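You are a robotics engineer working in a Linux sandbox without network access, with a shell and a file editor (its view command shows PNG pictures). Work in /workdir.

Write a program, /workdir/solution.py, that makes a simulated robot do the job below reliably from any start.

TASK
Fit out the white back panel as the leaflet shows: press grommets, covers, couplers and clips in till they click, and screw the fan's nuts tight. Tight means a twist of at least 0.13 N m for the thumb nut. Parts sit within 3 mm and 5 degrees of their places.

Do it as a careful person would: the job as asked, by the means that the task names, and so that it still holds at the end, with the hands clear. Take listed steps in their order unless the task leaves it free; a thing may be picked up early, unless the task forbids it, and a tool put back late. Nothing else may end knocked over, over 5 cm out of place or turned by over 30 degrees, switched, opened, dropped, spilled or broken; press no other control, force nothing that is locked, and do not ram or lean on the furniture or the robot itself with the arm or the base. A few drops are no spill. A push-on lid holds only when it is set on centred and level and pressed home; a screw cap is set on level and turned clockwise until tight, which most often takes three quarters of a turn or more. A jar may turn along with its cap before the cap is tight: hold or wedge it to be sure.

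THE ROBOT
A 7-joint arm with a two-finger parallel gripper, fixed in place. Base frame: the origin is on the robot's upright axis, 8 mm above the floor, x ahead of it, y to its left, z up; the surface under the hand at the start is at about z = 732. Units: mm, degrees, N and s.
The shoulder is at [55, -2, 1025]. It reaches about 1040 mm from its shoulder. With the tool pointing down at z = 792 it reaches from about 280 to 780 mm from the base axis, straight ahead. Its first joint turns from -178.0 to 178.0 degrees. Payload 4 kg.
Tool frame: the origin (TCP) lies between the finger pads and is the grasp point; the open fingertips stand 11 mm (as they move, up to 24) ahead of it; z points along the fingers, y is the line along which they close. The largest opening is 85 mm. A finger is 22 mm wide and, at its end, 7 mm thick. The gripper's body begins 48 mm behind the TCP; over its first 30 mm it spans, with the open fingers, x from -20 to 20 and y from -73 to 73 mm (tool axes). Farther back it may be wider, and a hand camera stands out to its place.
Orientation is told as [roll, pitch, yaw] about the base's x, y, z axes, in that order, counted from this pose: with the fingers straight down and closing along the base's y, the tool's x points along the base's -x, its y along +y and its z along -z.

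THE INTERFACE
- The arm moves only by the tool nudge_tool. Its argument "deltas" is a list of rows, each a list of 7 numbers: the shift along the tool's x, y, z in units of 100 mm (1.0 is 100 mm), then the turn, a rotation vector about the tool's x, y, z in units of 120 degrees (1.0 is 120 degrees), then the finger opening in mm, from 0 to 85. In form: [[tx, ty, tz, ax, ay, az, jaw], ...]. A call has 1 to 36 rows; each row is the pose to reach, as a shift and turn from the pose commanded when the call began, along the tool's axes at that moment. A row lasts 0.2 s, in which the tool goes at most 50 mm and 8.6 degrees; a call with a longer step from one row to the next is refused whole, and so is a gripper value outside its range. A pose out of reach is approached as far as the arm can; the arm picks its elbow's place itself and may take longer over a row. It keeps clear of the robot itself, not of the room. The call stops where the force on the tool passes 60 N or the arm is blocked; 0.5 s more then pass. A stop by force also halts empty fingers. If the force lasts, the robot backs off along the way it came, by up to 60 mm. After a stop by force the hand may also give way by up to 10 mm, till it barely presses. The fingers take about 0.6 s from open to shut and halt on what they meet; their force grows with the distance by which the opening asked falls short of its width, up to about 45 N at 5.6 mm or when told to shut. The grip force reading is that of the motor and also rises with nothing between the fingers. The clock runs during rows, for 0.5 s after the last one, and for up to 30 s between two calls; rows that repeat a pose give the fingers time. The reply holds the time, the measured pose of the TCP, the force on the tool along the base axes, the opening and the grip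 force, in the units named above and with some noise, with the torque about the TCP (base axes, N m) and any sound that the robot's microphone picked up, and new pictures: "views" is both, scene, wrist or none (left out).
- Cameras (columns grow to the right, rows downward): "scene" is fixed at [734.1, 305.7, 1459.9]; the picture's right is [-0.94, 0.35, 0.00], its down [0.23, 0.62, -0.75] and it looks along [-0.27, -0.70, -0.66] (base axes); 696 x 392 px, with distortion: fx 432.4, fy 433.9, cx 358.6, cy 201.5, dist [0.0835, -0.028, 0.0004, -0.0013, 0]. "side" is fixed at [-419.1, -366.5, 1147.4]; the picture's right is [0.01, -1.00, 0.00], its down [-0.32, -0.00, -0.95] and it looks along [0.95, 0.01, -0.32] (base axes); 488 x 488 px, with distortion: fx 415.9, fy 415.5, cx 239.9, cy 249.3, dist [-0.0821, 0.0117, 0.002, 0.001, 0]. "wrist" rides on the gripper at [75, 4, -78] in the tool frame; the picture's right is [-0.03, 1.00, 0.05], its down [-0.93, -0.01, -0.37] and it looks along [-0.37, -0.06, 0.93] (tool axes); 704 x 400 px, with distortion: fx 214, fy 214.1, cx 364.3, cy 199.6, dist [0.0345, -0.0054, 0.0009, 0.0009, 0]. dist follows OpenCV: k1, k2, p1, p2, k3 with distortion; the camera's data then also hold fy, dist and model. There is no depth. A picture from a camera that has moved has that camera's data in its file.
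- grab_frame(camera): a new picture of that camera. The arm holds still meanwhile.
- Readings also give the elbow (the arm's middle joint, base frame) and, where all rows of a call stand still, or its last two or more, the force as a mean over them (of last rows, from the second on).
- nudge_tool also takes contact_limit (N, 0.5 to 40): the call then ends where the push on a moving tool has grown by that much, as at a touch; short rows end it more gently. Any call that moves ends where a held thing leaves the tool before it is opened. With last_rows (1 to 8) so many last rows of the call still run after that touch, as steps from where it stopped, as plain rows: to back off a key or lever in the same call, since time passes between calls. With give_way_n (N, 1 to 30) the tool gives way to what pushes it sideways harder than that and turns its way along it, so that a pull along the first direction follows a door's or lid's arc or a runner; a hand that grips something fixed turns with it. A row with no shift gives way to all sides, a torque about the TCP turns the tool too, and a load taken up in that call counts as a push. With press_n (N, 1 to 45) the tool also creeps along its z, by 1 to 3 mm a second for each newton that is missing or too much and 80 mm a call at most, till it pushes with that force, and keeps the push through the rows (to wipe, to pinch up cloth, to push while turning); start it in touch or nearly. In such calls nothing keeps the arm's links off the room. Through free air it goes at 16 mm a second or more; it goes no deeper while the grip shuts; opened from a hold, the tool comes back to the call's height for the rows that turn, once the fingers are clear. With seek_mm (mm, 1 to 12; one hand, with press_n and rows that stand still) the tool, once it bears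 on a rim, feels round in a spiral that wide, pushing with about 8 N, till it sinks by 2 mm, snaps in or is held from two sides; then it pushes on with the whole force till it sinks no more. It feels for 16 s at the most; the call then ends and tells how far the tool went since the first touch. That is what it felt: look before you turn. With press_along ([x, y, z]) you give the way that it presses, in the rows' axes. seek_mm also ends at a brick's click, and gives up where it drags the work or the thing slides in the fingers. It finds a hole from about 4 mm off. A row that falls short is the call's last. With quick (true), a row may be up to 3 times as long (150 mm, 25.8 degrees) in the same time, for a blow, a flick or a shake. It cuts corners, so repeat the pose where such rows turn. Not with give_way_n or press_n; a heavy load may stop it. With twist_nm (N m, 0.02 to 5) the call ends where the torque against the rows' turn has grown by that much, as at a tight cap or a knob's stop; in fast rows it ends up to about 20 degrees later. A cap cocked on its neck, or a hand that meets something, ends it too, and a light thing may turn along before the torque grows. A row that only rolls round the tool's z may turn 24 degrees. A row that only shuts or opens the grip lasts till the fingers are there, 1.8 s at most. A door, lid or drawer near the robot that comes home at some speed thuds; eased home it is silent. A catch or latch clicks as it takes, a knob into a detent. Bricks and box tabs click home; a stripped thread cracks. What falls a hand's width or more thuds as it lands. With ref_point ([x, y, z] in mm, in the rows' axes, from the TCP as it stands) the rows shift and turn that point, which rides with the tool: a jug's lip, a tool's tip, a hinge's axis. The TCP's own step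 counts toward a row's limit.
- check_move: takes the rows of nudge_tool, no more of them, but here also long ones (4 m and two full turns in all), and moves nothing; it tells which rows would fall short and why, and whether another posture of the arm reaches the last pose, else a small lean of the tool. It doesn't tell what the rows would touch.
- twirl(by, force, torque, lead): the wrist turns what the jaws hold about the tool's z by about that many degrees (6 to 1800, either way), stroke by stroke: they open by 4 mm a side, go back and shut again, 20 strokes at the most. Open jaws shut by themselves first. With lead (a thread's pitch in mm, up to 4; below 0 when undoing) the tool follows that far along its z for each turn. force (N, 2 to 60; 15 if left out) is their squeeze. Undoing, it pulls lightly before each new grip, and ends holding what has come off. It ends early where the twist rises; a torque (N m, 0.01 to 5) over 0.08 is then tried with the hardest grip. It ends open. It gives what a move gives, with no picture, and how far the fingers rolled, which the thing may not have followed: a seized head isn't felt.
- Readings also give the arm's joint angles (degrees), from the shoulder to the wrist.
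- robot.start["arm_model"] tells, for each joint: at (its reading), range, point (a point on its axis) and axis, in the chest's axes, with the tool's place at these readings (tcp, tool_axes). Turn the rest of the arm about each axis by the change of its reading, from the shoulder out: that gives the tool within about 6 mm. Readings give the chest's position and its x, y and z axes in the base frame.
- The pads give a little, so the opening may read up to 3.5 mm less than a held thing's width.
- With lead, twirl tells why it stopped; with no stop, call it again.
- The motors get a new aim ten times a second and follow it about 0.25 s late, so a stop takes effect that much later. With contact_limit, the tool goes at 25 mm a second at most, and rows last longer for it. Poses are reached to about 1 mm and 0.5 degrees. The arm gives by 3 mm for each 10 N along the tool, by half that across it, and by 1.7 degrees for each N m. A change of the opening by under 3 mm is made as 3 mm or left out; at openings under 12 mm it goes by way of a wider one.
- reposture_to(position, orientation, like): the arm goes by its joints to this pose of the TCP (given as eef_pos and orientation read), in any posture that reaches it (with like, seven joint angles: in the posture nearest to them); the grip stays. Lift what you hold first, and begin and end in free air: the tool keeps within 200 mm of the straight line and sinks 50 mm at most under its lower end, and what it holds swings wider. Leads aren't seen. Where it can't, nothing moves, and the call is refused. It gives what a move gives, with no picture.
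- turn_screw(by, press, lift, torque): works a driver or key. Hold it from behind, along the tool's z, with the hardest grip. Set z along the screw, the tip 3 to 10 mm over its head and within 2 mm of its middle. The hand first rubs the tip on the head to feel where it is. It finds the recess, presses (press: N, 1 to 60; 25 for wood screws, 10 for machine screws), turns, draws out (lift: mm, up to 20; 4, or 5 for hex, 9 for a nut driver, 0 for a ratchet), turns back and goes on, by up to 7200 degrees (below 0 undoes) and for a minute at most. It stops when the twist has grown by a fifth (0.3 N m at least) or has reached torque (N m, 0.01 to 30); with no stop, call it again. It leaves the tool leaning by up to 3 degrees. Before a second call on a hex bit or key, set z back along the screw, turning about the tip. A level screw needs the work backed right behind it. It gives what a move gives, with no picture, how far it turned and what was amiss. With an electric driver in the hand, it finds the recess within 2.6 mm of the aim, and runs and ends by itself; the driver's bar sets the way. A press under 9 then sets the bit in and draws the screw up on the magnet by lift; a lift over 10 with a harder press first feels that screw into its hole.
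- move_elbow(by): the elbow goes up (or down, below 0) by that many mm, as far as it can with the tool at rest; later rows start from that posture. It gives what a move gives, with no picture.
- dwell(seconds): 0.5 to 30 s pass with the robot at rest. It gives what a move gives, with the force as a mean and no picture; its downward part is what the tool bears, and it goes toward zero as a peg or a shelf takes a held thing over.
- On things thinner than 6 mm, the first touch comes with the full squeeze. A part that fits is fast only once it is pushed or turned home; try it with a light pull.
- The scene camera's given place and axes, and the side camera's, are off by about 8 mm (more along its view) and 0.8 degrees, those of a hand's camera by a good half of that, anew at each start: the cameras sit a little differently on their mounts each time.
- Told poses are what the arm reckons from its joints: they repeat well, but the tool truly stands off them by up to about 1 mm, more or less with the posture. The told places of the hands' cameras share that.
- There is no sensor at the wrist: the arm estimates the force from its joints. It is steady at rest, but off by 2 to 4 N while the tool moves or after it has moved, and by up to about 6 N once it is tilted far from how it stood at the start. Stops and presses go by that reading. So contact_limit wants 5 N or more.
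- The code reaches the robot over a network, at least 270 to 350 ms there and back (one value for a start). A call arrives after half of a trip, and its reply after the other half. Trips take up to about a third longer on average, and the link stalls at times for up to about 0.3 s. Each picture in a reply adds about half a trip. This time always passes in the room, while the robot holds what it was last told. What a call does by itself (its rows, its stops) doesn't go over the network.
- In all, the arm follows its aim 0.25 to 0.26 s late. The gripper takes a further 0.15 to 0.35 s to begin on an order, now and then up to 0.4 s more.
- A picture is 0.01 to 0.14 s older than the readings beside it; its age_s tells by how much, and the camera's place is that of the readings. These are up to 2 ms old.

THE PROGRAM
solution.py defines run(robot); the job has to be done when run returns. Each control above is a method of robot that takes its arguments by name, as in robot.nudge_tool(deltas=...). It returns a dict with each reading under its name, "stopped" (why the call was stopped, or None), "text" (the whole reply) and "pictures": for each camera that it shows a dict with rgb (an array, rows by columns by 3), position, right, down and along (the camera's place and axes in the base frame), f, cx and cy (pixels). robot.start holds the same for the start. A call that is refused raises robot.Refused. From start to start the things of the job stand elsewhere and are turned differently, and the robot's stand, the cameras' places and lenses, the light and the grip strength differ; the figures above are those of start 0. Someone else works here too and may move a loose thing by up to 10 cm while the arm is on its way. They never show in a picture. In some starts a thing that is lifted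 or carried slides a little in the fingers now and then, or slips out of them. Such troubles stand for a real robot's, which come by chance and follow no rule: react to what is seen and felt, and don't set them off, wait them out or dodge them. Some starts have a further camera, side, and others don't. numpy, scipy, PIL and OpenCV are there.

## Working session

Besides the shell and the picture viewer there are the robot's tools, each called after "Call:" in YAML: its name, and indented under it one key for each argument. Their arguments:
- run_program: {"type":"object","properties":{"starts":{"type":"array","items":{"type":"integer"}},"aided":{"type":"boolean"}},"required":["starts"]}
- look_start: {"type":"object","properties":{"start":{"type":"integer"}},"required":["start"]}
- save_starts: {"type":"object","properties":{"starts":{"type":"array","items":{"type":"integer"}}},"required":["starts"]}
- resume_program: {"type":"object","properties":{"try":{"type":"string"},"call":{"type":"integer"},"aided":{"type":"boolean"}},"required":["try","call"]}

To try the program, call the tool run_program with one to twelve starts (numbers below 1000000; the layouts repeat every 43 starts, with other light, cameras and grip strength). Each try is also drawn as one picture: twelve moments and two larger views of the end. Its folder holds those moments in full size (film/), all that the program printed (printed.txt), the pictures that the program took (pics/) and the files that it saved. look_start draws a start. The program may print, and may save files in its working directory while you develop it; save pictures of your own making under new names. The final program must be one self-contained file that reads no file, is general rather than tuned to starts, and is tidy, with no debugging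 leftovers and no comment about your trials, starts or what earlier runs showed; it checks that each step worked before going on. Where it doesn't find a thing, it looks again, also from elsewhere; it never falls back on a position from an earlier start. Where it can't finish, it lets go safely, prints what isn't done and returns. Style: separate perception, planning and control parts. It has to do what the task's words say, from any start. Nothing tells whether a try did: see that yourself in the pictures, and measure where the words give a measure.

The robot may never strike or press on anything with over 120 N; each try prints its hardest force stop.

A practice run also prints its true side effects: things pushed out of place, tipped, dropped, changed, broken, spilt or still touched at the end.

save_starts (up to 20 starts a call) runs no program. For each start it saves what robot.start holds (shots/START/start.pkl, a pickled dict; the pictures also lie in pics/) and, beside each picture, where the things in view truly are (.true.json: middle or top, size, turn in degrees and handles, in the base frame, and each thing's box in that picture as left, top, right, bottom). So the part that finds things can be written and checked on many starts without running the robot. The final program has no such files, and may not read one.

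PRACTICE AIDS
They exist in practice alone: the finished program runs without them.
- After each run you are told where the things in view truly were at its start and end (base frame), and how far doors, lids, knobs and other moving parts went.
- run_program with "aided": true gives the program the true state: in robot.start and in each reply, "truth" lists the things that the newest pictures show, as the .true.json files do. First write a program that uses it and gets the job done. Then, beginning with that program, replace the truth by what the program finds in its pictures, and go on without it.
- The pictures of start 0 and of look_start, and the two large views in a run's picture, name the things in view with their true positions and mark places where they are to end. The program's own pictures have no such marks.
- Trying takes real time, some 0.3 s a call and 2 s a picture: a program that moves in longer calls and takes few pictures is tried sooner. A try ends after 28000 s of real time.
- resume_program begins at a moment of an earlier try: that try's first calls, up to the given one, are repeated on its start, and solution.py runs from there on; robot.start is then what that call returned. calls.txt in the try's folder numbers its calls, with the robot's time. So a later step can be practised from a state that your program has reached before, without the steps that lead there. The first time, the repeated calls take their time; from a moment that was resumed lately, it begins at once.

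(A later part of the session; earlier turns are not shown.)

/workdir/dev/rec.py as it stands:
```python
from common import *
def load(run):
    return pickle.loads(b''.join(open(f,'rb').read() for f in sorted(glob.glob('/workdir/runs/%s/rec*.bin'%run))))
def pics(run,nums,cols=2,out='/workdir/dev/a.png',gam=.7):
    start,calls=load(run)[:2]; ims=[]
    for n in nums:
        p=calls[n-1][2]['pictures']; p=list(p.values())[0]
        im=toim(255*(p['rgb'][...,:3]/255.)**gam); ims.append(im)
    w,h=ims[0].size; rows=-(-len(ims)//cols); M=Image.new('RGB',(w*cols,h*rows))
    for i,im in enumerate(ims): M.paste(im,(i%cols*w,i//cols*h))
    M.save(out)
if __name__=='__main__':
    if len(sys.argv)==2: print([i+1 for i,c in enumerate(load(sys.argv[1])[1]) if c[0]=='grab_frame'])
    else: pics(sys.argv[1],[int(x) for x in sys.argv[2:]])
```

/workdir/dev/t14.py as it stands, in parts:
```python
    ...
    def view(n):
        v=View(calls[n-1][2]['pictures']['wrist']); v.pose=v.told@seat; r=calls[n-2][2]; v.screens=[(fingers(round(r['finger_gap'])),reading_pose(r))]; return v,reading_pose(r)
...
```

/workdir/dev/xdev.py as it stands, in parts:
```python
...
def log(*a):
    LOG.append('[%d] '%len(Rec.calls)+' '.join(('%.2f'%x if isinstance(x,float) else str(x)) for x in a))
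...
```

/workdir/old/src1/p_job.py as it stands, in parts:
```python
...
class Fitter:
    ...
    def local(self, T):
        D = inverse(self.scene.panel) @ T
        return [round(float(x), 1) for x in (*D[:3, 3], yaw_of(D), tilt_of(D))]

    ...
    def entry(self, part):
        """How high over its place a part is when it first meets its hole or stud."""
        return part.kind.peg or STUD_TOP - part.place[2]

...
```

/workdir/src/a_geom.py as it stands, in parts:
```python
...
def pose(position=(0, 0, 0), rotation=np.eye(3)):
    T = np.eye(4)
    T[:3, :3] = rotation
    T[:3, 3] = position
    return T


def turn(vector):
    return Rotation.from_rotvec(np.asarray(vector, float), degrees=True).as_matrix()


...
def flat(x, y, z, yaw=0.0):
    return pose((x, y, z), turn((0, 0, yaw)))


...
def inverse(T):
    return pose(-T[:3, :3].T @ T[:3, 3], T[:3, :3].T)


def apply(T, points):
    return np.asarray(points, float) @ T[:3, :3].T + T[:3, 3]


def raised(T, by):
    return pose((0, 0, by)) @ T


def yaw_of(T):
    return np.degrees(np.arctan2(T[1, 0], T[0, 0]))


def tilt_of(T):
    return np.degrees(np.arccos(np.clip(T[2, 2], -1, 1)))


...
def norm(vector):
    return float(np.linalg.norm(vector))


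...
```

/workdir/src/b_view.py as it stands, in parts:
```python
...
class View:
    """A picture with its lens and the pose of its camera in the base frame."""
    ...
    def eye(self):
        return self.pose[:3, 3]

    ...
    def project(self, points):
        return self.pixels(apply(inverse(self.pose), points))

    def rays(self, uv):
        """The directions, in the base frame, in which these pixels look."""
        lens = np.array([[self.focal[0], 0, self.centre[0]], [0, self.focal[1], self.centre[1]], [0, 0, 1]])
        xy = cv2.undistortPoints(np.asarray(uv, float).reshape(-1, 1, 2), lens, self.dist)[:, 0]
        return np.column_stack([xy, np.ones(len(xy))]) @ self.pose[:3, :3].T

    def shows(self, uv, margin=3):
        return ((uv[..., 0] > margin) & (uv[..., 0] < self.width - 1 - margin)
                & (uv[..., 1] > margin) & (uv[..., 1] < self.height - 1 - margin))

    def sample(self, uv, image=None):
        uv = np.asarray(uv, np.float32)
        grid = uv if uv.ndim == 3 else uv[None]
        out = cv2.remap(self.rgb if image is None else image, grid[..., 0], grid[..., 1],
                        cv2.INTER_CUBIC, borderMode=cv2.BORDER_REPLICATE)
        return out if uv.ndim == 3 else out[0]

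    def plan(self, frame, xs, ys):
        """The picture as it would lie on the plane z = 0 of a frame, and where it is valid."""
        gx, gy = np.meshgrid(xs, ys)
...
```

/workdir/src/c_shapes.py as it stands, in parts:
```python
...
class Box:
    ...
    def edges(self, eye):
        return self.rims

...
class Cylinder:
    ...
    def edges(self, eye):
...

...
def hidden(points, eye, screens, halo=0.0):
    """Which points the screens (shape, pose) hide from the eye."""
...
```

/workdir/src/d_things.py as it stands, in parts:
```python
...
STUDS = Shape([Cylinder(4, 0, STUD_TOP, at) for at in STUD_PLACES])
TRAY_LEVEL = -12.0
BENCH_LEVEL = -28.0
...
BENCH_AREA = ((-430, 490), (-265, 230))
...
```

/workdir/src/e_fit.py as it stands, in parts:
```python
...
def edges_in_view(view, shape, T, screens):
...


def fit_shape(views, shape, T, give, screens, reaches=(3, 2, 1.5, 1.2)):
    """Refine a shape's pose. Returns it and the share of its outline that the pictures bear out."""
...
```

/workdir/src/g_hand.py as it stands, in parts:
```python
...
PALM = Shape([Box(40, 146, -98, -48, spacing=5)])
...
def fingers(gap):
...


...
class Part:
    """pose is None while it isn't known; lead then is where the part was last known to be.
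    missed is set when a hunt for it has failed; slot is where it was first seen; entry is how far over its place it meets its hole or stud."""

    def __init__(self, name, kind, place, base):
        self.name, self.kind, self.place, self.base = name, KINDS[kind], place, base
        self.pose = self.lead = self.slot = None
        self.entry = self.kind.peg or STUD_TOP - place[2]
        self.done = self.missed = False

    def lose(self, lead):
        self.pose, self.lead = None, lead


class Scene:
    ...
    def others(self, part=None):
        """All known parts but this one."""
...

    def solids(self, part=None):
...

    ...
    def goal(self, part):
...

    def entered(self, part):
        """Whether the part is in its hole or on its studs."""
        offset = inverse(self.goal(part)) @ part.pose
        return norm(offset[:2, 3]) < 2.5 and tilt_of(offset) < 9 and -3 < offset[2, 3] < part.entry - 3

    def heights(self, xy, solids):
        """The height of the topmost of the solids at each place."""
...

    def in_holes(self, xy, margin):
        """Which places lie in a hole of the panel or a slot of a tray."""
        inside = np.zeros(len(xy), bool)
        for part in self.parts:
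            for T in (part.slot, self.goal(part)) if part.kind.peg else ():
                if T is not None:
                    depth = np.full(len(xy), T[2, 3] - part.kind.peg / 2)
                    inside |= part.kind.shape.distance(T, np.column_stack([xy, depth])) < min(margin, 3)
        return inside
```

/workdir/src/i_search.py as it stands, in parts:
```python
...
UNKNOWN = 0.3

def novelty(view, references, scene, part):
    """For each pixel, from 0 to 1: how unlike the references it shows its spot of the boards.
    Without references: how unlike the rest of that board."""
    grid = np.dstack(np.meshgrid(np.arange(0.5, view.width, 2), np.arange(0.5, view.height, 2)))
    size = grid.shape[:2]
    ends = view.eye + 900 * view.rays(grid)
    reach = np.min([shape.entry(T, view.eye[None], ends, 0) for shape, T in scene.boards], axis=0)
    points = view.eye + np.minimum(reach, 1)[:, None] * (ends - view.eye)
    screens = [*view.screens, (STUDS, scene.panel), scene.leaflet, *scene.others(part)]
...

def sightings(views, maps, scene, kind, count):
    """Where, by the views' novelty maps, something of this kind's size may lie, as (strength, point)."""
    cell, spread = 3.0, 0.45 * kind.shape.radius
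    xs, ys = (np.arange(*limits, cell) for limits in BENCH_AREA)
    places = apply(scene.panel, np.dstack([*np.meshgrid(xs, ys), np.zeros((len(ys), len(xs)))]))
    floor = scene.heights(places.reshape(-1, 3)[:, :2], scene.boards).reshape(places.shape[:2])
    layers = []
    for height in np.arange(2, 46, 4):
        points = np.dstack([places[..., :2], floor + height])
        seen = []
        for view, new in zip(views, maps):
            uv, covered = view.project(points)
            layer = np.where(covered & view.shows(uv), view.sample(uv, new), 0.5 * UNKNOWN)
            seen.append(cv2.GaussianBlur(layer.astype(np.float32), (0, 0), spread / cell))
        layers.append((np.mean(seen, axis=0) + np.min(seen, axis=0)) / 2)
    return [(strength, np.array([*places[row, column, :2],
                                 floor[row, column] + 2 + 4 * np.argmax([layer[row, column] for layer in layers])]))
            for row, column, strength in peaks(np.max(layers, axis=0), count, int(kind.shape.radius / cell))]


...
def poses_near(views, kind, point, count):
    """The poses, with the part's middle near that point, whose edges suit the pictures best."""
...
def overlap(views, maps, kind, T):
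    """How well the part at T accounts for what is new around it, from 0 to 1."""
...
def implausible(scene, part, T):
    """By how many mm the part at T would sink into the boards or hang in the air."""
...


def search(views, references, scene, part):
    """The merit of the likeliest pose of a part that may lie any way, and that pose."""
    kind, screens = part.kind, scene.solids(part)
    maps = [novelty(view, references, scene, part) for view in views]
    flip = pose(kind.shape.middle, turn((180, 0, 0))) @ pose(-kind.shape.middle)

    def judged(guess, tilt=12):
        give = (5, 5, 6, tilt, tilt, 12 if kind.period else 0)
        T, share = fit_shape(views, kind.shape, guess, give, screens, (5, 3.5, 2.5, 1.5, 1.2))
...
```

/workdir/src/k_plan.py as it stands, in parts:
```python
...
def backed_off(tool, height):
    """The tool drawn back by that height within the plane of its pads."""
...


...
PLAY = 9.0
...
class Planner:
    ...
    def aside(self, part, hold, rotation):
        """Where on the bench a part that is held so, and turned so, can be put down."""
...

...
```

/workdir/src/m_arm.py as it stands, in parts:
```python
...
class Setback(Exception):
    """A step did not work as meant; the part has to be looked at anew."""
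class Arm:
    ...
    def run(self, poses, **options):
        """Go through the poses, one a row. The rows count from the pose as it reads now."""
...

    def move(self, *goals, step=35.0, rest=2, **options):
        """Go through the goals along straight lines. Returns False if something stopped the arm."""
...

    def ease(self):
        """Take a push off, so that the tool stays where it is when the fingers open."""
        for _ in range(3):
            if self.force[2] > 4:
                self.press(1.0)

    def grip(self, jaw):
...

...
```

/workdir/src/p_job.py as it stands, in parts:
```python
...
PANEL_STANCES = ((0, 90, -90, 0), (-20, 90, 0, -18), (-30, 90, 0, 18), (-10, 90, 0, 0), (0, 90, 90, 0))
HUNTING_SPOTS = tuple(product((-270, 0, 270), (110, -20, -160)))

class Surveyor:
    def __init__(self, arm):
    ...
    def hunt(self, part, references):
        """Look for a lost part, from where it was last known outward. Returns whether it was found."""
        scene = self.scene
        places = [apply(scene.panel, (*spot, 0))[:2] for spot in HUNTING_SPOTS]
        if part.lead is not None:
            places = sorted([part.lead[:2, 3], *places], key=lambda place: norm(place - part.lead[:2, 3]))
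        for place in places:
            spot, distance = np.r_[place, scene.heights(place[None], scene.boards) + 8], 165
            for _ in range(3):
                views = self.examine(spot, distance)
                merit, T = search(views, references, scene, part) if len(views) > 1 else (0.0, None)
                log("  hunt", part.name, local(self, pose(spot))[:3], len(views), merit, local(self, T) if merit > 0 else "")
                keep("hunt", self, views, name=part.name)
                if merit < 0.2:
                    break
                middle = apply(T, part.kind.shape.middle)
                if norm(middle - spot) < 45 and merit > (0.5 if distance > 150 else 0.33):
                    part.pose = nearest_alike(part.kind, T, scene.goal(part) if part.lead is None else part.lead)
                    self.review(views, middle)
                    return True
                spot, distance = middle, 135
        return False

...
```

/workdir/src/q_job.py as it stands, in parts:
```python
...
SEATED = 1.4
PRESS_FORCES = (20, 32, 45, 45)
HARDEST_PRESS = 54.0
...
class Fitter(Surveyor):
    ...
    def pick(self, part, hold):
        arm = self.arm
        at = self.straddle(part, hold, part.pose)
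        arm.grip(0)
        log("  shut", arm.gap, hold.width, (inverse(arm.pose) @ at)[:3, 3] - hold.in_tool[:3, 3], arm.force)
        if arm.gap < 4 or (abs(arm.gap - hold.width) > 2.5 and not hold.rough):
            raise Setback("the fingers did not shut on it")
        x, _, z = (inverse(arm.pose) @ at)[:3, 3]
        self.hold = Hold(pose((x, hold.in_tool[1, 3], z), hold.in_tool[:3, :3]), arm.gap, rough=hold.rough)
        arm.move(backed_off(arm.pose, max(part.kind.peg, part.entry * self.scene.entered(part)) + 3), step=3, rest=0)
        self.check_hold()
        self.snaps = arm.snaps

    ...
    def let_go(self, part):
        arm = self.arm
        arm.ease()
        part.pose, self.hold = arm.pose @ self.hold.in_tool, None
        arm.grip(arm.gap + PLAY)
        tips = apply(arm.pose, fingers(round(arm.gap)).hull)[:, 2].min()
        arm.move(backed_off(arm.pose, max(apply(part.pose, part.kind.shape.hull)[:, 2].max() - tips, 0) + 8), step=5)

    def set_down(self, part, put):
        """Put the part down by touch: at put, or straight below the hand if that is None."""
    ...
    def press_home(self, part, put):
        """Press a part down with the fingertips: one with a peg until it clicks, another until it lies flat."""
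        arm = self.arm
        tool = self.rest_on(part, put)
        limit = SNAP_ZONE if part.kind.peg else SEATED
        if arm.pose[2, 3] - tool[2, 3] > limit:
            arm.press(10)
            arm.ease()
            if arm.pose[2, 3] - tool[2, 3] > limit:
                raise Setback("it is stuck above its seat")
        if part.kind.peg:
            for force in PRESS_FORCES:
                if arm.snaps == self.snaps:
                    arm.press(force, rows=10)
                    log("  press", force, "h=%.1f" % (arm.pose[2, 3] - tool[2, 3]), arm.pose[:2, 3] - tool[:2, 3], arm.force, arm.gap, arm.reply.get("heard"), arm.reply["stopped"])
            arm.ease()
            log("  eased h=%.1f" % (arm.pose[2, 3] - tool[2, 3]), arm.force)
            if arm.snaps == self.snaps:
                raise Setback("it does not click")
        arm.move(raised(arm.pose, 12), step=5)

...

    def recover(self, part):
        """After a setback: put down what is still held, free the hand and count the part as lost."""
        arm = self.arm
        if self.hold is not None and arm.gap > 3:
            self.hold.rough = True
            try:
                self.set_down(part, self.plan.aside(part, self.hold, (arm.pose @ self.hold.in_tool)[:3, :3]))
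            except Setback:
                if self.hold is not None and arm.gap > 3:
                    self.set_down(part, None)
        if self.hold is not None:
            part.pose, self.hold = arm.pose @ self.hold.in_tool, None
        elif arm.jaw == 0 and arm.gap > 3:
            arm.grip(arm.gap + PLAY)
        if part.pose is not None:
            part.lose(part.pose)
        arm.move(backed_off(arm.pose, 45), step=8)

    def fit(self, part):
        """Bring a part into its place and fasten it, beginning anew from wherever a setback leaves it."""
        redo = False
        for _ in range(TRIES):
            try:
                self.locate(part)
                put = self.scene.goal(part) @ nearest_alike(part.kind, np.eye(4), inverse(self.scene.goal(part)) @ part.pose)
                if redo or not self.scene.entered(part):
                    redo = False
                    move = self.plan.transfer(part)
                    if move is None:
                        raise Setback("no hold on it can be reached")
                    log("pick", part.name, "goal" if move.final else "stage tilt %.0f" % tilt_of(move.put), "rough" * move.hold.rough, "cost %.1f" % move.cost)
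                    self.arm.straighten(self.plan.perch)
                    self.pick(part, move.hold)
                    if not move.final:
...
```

```bash
cd /workdir && cat > dev/ed.py <<'EOF'
def sub(path,old,new,count=1):
    path='/workdir/'+path
    s=open(path).read(); assert s.count(old)>=1,(path,old); open(path,'w').write(s.replace(old,new,count))
def between(path,start,end,new):
    path='/workdir/'+path
    s=open(path).read(); a=s.index(start); b=s.index(end,a) if end else len(s); open(path,'w').write(s[:a]+new+s[b:])
EOF
PYTHONPATH=dev python3 - <<'EOF'
from ed import *
between('src/i_search.py','def novelty','def sightings','''def unlikeness(colours, expectations):
    """For each pixel, how far it is from the nearest of the expectations (where it holds, colours); else inf."""
    least = np.full(colours.shape[:2], np.inf)
    for valid, expected in expectations:
        if valid.sum() > 2000:
            valid, change = valid.reshape(least.shape), colours - expected
            change -= np.median(change[valid], axis=0)
            light = change.mean(2)
            unlike = np.hypot(light / 0.5, np.linalg.norm(change - light[..., None], axis=2) / 0.11)
            least = np.where(valid, np.minimum(least, unlike), least)
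    return least


def novelty(view, references, scene, part):
    """For each pixel, from 0 to 1: how unlike the references it shows its spot of the boards,
    or, where none of them saw that spot, how unlike the rest of that board."""
    grid = np.dstack(np.meshgrid(np.arange(0.5, view.width, 2), np.arange(0.5, view.height, 2)))
    ends = view.eye + 900 * view.rays(grid)
    reach = np.min([shape.entry(T, view.eye[None], ends, 0) for shape, T in scene.boards], axis=0)
    points = view.eye + np.minimum(reach, 1)[:, None] * (ends - view.eye)
    screens = [*view.screens, (STUDS, scene.panel), scene.leaflet, *scene.others(part)]
    bare = (reach < 1) & ~hidden(points, view.eye, screens, 1)
    earlier = []
    for reference in references:
        uv, valid = reference.project(points)
        valid &= reference.shows(uv) & bare
        valid[valid] = ~hidden(points[valid], reference.eye, [*reference.screens, *scene.boards, scene.leaflet], 0.5)
        earlier.append((valid, reference.sample(uv.reshape(grid.shape), reference.tones)))
    local, (low, high) = apply(inverse(scene.panel), points), np.transpose(BENCH_AREA)
    bare &= np.all((low < local[:, :2]) & (local[:, :2] < high), axis=1) & ~scene.in_holes(points[:, :2], 3)
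    boards = [(bare & (np.abs(local[:, 2] - level) < 0.1), 0) for level in (0, TRAY_LEVEL, BENCH_LEVEL)]
    colours = view.sample(grid, view.tones)
    unlike = unlikeness(colours, earlier)
    unlike = np.where(np.isfinite(unlike), unlike, unlikeness(colours, boards))
    new = np.where(np.isfinite(unlike), np.clip((unlike - 0.45) / 0.6, 0, 1), UNKNOWN).astype(np.float32)
    return cv2.resize(cv2.morphologyEx(new, cv2.MORPH_OPEN, np.ones((3, 3))), (view.width, view.height))


''')
between('src/i_search.py','def search(',None,'''def blind_spots(scene, part, centre):
    """Points near the centre where the part could lie without looking new: where it was, in its slot,
    in its place, or on another part."""
    places = np.array([T[:2, 3] for T in (part.lead, part.slot, scene.goal(part)) if T is not None])
    if part.lead is not None:
        around = part.lead[:2, 3] + sorted(product(range(-45, 46, 15), repeat=2), key=norm)[1:]
        places = np.vstack([places, around[scene.on_others(around, part)]])
    places = places[np.linalg.norm(places - centre[:2], axis=1) < 60]
    return list(np.column_stack([places, scene.heights(places, scene.boards + scene.others(part)) + 6]))


def search(views, references, scene, part, centre):
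    """The merit of the likeliest pose of a part that may lie any way, and that pose. The views aim at the centre."""
    kind, screens = part.kind, scene.solids(part)
    maps = [novelty(view, references, scene, part) for view in views]
    flip = pose(kind.shape.middle, turn((180, 0, 0))) @ pose(-kind.shape.middle)

    def judged(guess, tilt=12):
        give = (5, 5, 6, tilt, tilt, 12 if kind.period else 0)
        T, share = fit_shape(views, kind.shape, guess, give, screens, (5, 3.5, 2.5, 1.5, 1.2))
        shown = np.mean([edges_in_view(view, kind.shape, T, screens) for view in views])
        middle = apply(T, kind.shape.middle)
        doubt = (0.04 * max(0, implausible(scene, part, T) - 2) + 0.06 * (tilt_of(T) > 110) - 0.04 * (tilt == 0)
                 + 0.15 * (scene.on_others(middle[None, :2], part)[0] and not scene.entered(part, T))
                 + 0.15 * sum(norm(middle - point) < 10 for point in part.misgrips))
        return ((share - 0.4) * np.sqrt(shown / len(kind.shape.edges(np.eye(4), (0, 50, 150))[0]))
                + 0.4 * overlap(views, maps, kind, T) - doubt), T

    spots = [point for strength, point in sightings(views, maps, scene, kind, 3) if strength > UNKNOWN + 0.1]
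    best = (-1.0, None)
    for spot in spots + blind_spots(scene, part, centre):
        fits = sorted((judged(T) for T in poses_near(views, kind, spot, 30)), key=lambda fit: -fit[0])
        fits += [judged(raised(T @ twin, up)) for _, T in fits[:2] for twin in (np.eye(4), flip) for up in (0, 6)]
        T = max(fits, key=lambda fit: fit[0])[1]
        if tilt_of(T) < 8:
            fits.append(judged(flat(*T[:3, 3], yaw_of(T)), tilt=0))
        best = max([best, *fits], key=lambda fit: fit[0])
        if best[0] > 0.5:
            break
    return best
''')
sub('src/g_hand.py','''    def entered(self, part):
        """Whether the part is in its hole or on its studs."""
        offset = inverse(self.goal(part)) @ part.pose''','''    def entered(self, part, T):
        """Whether the part, at T, is in its hole or on its studs."""
        offset = inverse(self.goal(part)) @ T''')
sub('src/g_hand.py','''    def in_holes(''','''    def on_others(self, xy, part):
        """Which places are covered by other parts."""
        return self.heights(xy, self.boards + self.others(part)) > self.heights(xy, self.boards) + 1

    def in_holes(''')
between('src/g_hand.py','''    """pose is None while''','    def __init__(self, name, kind, place','''    """pose is None while it isn't known; lead then is where the part was last known to be.
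    slot is where it was first seen; entry is how far over its place it meets its hole or stud.
    missed is set when a hunt for it has failed; misgrips are points where the fingers shut on nothing."""

''')
sub('src/g_hand.py','''        self.done = self.missed = False
''','''        self.done = self.missed = False
        self.misgrips = []
''')
sub('src/q_job.py','self.scene.entered(part))','self.scene.entered(part, at))')
sub('src/q_job.py','self.scene.entered(part):','self.scene.entered(part, part.pose):')
sub('src/q_job.py','''        if arm.gap < 4 or (abs(arm.gap - hold.width) > 2.5 and not hold.rough):
            raise Setback("the fingers did not shut on it")
''','''        if arm.gap < 4:
            part.misgrips.append(apply(at, part.kind.shape.middle))
            raise Setback("the fingers shut on nothing")
        if abs(arm.gap - hold.width) > 2.5 and not hold.rough:
            raise Setback("the fingers did not shut on it squarely")
''')
sub('src/p_job.py','search(views, references, scene, part)','search(views, references, scene, part, spot)')
sub('src/p_job.py','product((-270, 0, 270), (110, -20, -160))','product((-320, -110, 110, 320), (110, -20, -160))')
between('src/q_job.py','    def recover(','    def fit(','''    def still_holding(self):
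        """Give the fingers time to come to rest, and tell whether the part is still between them."""
        self.arm.grip(self.arm.jaw)
        return self.hold is not None and self.arm.gap > 3

    def recover(self, part):
        """After a setback: put down what is still held, free the hand and count the part as lost."""
        arm = self.arm
        if self.still_holding():
            self.hold.rough = True
            try:
                self.set_down(part, self.plan.aside(part, self.hold, (arm.pose @ self.hold.in_tool)[:3, :3]))
            except Setback:
                if self.still_holding():
                    self.set_down(part, None)
        if self.hold is not None:
            part.pose, self.hold = arm.pose @ self.hold.in_tool, None
        elif arm.jaw == 0 and arm.gap > 3:
            arm.grip(arm.gap + PLAY)
        if part.pose is not None:
            part.lose(part.pose)
        arm.move(backed_off(arm.pose, 45), step=8)

''')
sub('src/m_arm.py','''    def ease(self):''','''    def bear_down(self, force):
        """Push harder than press can, by aiming ever further below what the tool stands on, till something clicks."""
        depth, snaps = 12.0, self.snaps
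        for _ in range(6):
            stopped = self.run([raised(self.pose, -depth)] * 5)["stopped"]
            log("  bear %.1f" % depth, self.pose[:3, 3], self.force, stopped, self.reply.get("heard"))
            if stopped or self.snaps > snaps or not 8 < self.force[2] < force - 2:
                break
            depth *= min(1.4, force / self.force[2])

    def ease(self):''')
sub('src/q_job.py','PRESS_FORCES = (20, 32, 45, 45)','PRESS_FORCES = (20, 32, 45)')
sub('src/q_job.py','''            arm.ease()
            log("  eased''','''            if arm.snaps == self.snaps:
                arm.bear_down(HARDEST_PRESS)
            arm.ease()
            log("  eased''')
EOF
cat > dev/t27.py <<'EOF'
# replay the kept hunts of a run with the present search: t27.py RUN [first last]
from rec import *
import time
def mk(item):
    src,T,tool,gap=item; v=View(src); v.pose=T; v.screens=[(fingers(round(gap)),tool),(PALM,tool)]; return v
def setup(k):
    S=Scene(k['panel']); S.leaflet=(S.leaflet[0],k['leaflet'])
    for p,(n,T,slot,lead,done) in zip(S.parts,k['parts']): p.pose,p.slot,p.lead,p.done=T,slot,lead,done
    refs=[mk(r) for r in k['refs']]
    for v in refs: v.screens+=[(p.kind.shape,p.slot) for p in S.parts if p.slot is not None]+[(STUDS,S.panel)]
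    views=[mk(v) for v in k['views']]; part=[p for p in S.parts if p.name==k['name']][0]
    c=k.get('spot')
    if c is None: c=np.r_[np.mean([v.eye for v in views[1:]],0)[:2],S.panel[2,3]]
    return S,refs,views,part,c
def loc(S,T):
    D=inverse(S.panel)@T; return [round(float(x),1) for x in (*D[:3,3],yaw_of(D),tilt_of(D))]
if __name__=='__main__':
    K=load(sys.argv[1])[2]; lo,hi=[int(a) for a in sys.argv[2:4]] or (0,9999)
    for k in K:
        if k['tag']=='hunt' and lo<=k['call']<=hi and len(k['views'])>1:
            S,refs,views,part,c=setup(k); t=time.time()
            if len(sys.argv)>4: c=S.goal(part)[:3,3]
            m,T=search(views,refs,S,part,c)
            print(k['call'],part.name,loc(S,pose(c))[:2],'%.2f'%m,T is not None and loc(S,T),'%.0fs'%(time.time()-t),flush=True)
EOF
python3 dev/t27.py 013_start30 358 358 g; python3 dev/t27.py 013_start206 324 330; python3 dev/t27.py 013_start12; python3 dev/t27.py 013_start202;  python3 dev/t27.py 013_start10 396 431; cat runs/013_start*/log.txt | grep confirm | awk '{k=$3" "$4; gsub(/[0-9\[].*/,"",k); v=$NF; if(!(k in m)||v<m[k])m[k]=v; s[k]+=v;n[k]++} END{for(k in m)print k,m[k],s[k]/n[k]}'
```

```text
358 guard [85.0, 25.0] 0.53 [84.3, 25.5, 14.9, -179.0, 0.0] 10s
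324 nut 1 [263.5, -26.8] 0.95 [251.2, 41.7, -10.9, 30.9, 0.0] 4s
330 nut 1 [264.6, -30.3] 0.95 [251.2, 41.8, -10.9, 60.8, 0.0] 4s
270 clip 3 [223.3, -105.1] 0.52 [229.9, -95.3, -11.3, 179.7, 0.0] 25s
276 clip 3 [224.7, -102.7] 0.56 [229.8, -95.2, -12.0, -0.4, 0.0] 25s
237 clip 1 [135.4, -77.4] 0.16 [302.1, -262.8, -11.0, -89.8, 109.8] 25s
243 clip 1 [263.8, -30.5] 0.78 [212.1, -145.6, -21.2, -114.4, 90.2] 7s
249 clip 1 [204.3, -153.2] 0.79 [212.7, -146.1, -20.9, 44.7, 88.6] 9s
396 guard [263.3, -29.6] -0.04 [204.9, 24.5, -1.1, 74.3, 50.2] 9s
402 guard [-264.8, -30.2] -1.00 False 2s
408 guard [264.4, 100.2] 0.76 [167.9, 45.9, -7.3, 115.4, 37.3] 10s
414 guard [167.1, 37.1] 0.81 [167.6, 45.6, -8.0, 115.4, 37.4] 10s
431 guard [-0.9, -171.4] 0.93 [-12.3, -153.3, -28.1, -25.1, 0.0] 9s
network coupler 0.68 0.7925
aerial coupler 0.65 0.746667
large grommet 0.80 0.8975
small cover 0.78 0.835833
nut  0.85 0.919091
fan  0.79 0.866667
guard  0.79 0.890833
large cover 0.74 0.841667
video coupler 0.68 0.825
small grommet 0.88 0.910833
clip  0.54 0.692778
```

```bash
cd /workdir && ls -la src dev && cat dev/build.sh && wc -l src/*.py
```

```text
dev:
total 3816
drwxr-xr-x  2 agent agent    4096 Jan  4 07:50 .
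drwxr-xr-x 10 agent agent    4096 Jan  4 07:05 ..
-rw-r--r--  1 agent agent 2048693 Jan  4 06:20 a.png
-rw-r--r--  1 agent agent 1643699 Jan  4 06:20 b.png
-rwxr-xr-x  1 agent agent     237 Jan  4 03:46 build.sh
-rw-r--r--  1 agent agent    1060 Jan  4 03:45 common.py
-rw-r--r--  1 agent agent    1517 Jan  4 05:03 drops.py
-rw-r--r--  1 agent agent     341 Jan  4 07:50 ed.py
-rwxr-xr-x  1 agent agent     264 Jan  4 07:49 ev.sh
-rw-r--r--  1 agent agent    8064 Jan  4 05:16 found3.pkl
-rw-r--r--  1 agent agent    5906 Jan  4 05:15 found8.pkl
-rw-r--r--  1 agent agent    1645 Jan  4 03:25 lay.py
-rw-r--r--  1 agent agent     408 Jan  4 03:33 mont.py
-rw-r--r--  1 agent agent    1806 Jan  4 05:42 o1.txt
-rw-r--r--  1 agent agent    1150 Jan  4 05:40 o2.txt
-rw-r--r--  1 agent agent     741 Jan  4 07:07 rec.py
-rw-r--r--  1 agent agent     743 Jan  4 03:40 t1.py
-rw-r--r--  1 agent agent     603 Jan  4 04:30 t10.py
-rw-r--r--  1 agent agent     706 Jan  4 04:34 t11.py
-rw-r--r--  1 agent agent    1508 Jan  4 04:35 t12.py
-rw-r--r--  1 agent agent     619 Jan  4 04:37 t13.py
-rw-r--r--  1 agent agent    1087 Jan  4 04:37 t14.py
-rw-r--r--  1 agent agent    1822 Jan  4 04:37 t15.py
-rw-r--r--  1 agent agent    1985 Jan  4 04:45 t16.py
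-rw-r--r--  1 agent agent    1324 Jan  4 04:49 t17.py
-rw-r--r--  1 agent agent     330 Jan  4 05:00 t18.py
-rw-r--r--  1 agent agent     333 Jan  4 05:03 t19.py
-rw-r--r--  1 agent agent    3236 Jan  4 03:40 t2.py
-rw-r--r--  1 agent agent     795 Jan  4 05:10 t20.py
-rw-r--r--  1 agent agent     699 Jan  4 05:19 t21.py
-rw-r--r--  1 agent agent    1496 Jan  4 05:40 t22.py
-rw-r--r--  1 agent agent     715 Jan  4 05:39 t23.py
-rw-r--r--  1 agent agent     654 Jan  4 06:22 t24.py
-rw-r--r--  1 agent agent    2196 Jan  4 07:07 t25.py
-rw-r--r--  1 agent agent    1417 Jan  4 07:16 t26.py
-rw-r--r--  1 agent agent    1367 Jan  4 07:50 t27.py
-rw-r--r--  1 agent agent     796 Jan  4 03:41 t3.py
-rw-r--r--  1 agent agent     852 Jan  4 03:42 t4.py
-rw-r--r--  1 agent agent    1356 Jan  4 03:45 t5.py
-rw-r--r--  1 agent agent     362 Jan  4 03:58 t6.py
-rw-r--r--  1 agent agent     868 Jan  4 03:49 t7.py
-rw-r--r--  1 agent agent    1514 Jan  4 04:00 t8.py
-rw-r--r--  1 agent agent     718 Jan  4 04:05 t9.py
-rw-r--r--  1 agent agent    1860 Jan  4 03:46 x3.py
-rw-r--r--  1 agent agent    2404 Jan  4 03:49 x4.py
-rw-r--r--  1 agent agent     652 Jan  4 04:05 x5.py
-rw-r--r--  1 agent agent    2841 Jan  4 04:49 x6.py
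-rw-r--r--  1 agent agent    1650 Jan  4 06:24 x7.py
-rw-r--r--  1 agent agent    2501 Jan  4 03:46 xbase.py
-rw-r--r--  1 agent agent    1990 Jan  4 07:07 xdev.py
-rw-r--r--  1 agent agent      46 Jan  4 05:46 xfull.py

src:
total 132
drwxr-xr-x  2 agent agent  4096 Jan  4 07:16 .
drwxr-xr-x 10 agent agent  4096 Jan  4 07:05 ..
-rw-r--r--  1 agent agent  1656 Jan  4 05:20 a_geom.py
-rw-r--r--  1 agent agent  3361 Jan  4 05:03 b_view.py
-rw-r--r--  1 agent agent  7213 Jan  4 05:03 c_shapes.py
-rw-r--r--  1 agent agent  5002 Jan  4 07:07 d_things.py
-rw-r--r--  1 agent agent  7574 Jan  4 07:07 e_fit.py
-rw-r--r--  1 agent agent  4576 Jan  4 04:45 f_panel.py
-rw-r--r--  1 agent agent  4400 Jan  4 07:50 g_hand.py
-rw-r--r--  1 agent agent  4329 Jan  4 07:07 h_locate.py
-rw-r--r--  1 agent agent  9533 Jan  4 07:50 i_search.py
-rw-r--r--  1 agent agent 16505 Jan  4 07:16 k_plan.py
-rw-r--r--  1 agent agent  5031 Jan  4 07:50 m_arm.py
-rw-r--r--  1 agent agent  7776 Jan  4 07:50 p_job.py
-rw-r--r--  1 agent agent 13212 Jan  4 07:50 q_job.py
-rw-r--r--  1 agent agent   399 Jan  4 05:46 z_run.py
#!/bin/bash
# usage: build.sh experiment.py  -> library + experiment ; build.sh -> final
cd /workdir
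if [ -n "$1" ]; then cat src/[a-y]_*.py "$@" > solution.py; else cat src/[a-z]_*.py > solution.py; fi
python3 -m py_compile solution.py
   71 src/a_geom.py
   73 src/b_view.py
  150 src/c_shapes.py
   89 src/d_things.py
  150 src/e_fit.py
   95 src/f_panel.py
   97 src/g_hand.py
   84 src/h_locate.py
  167 src/i_search.py
  316 src/k_plan.py
  113 src/m_arm.py
  156 src/p_job.py
  280 src/q_job.py
   12 src/z_run.py
 1853 total
```

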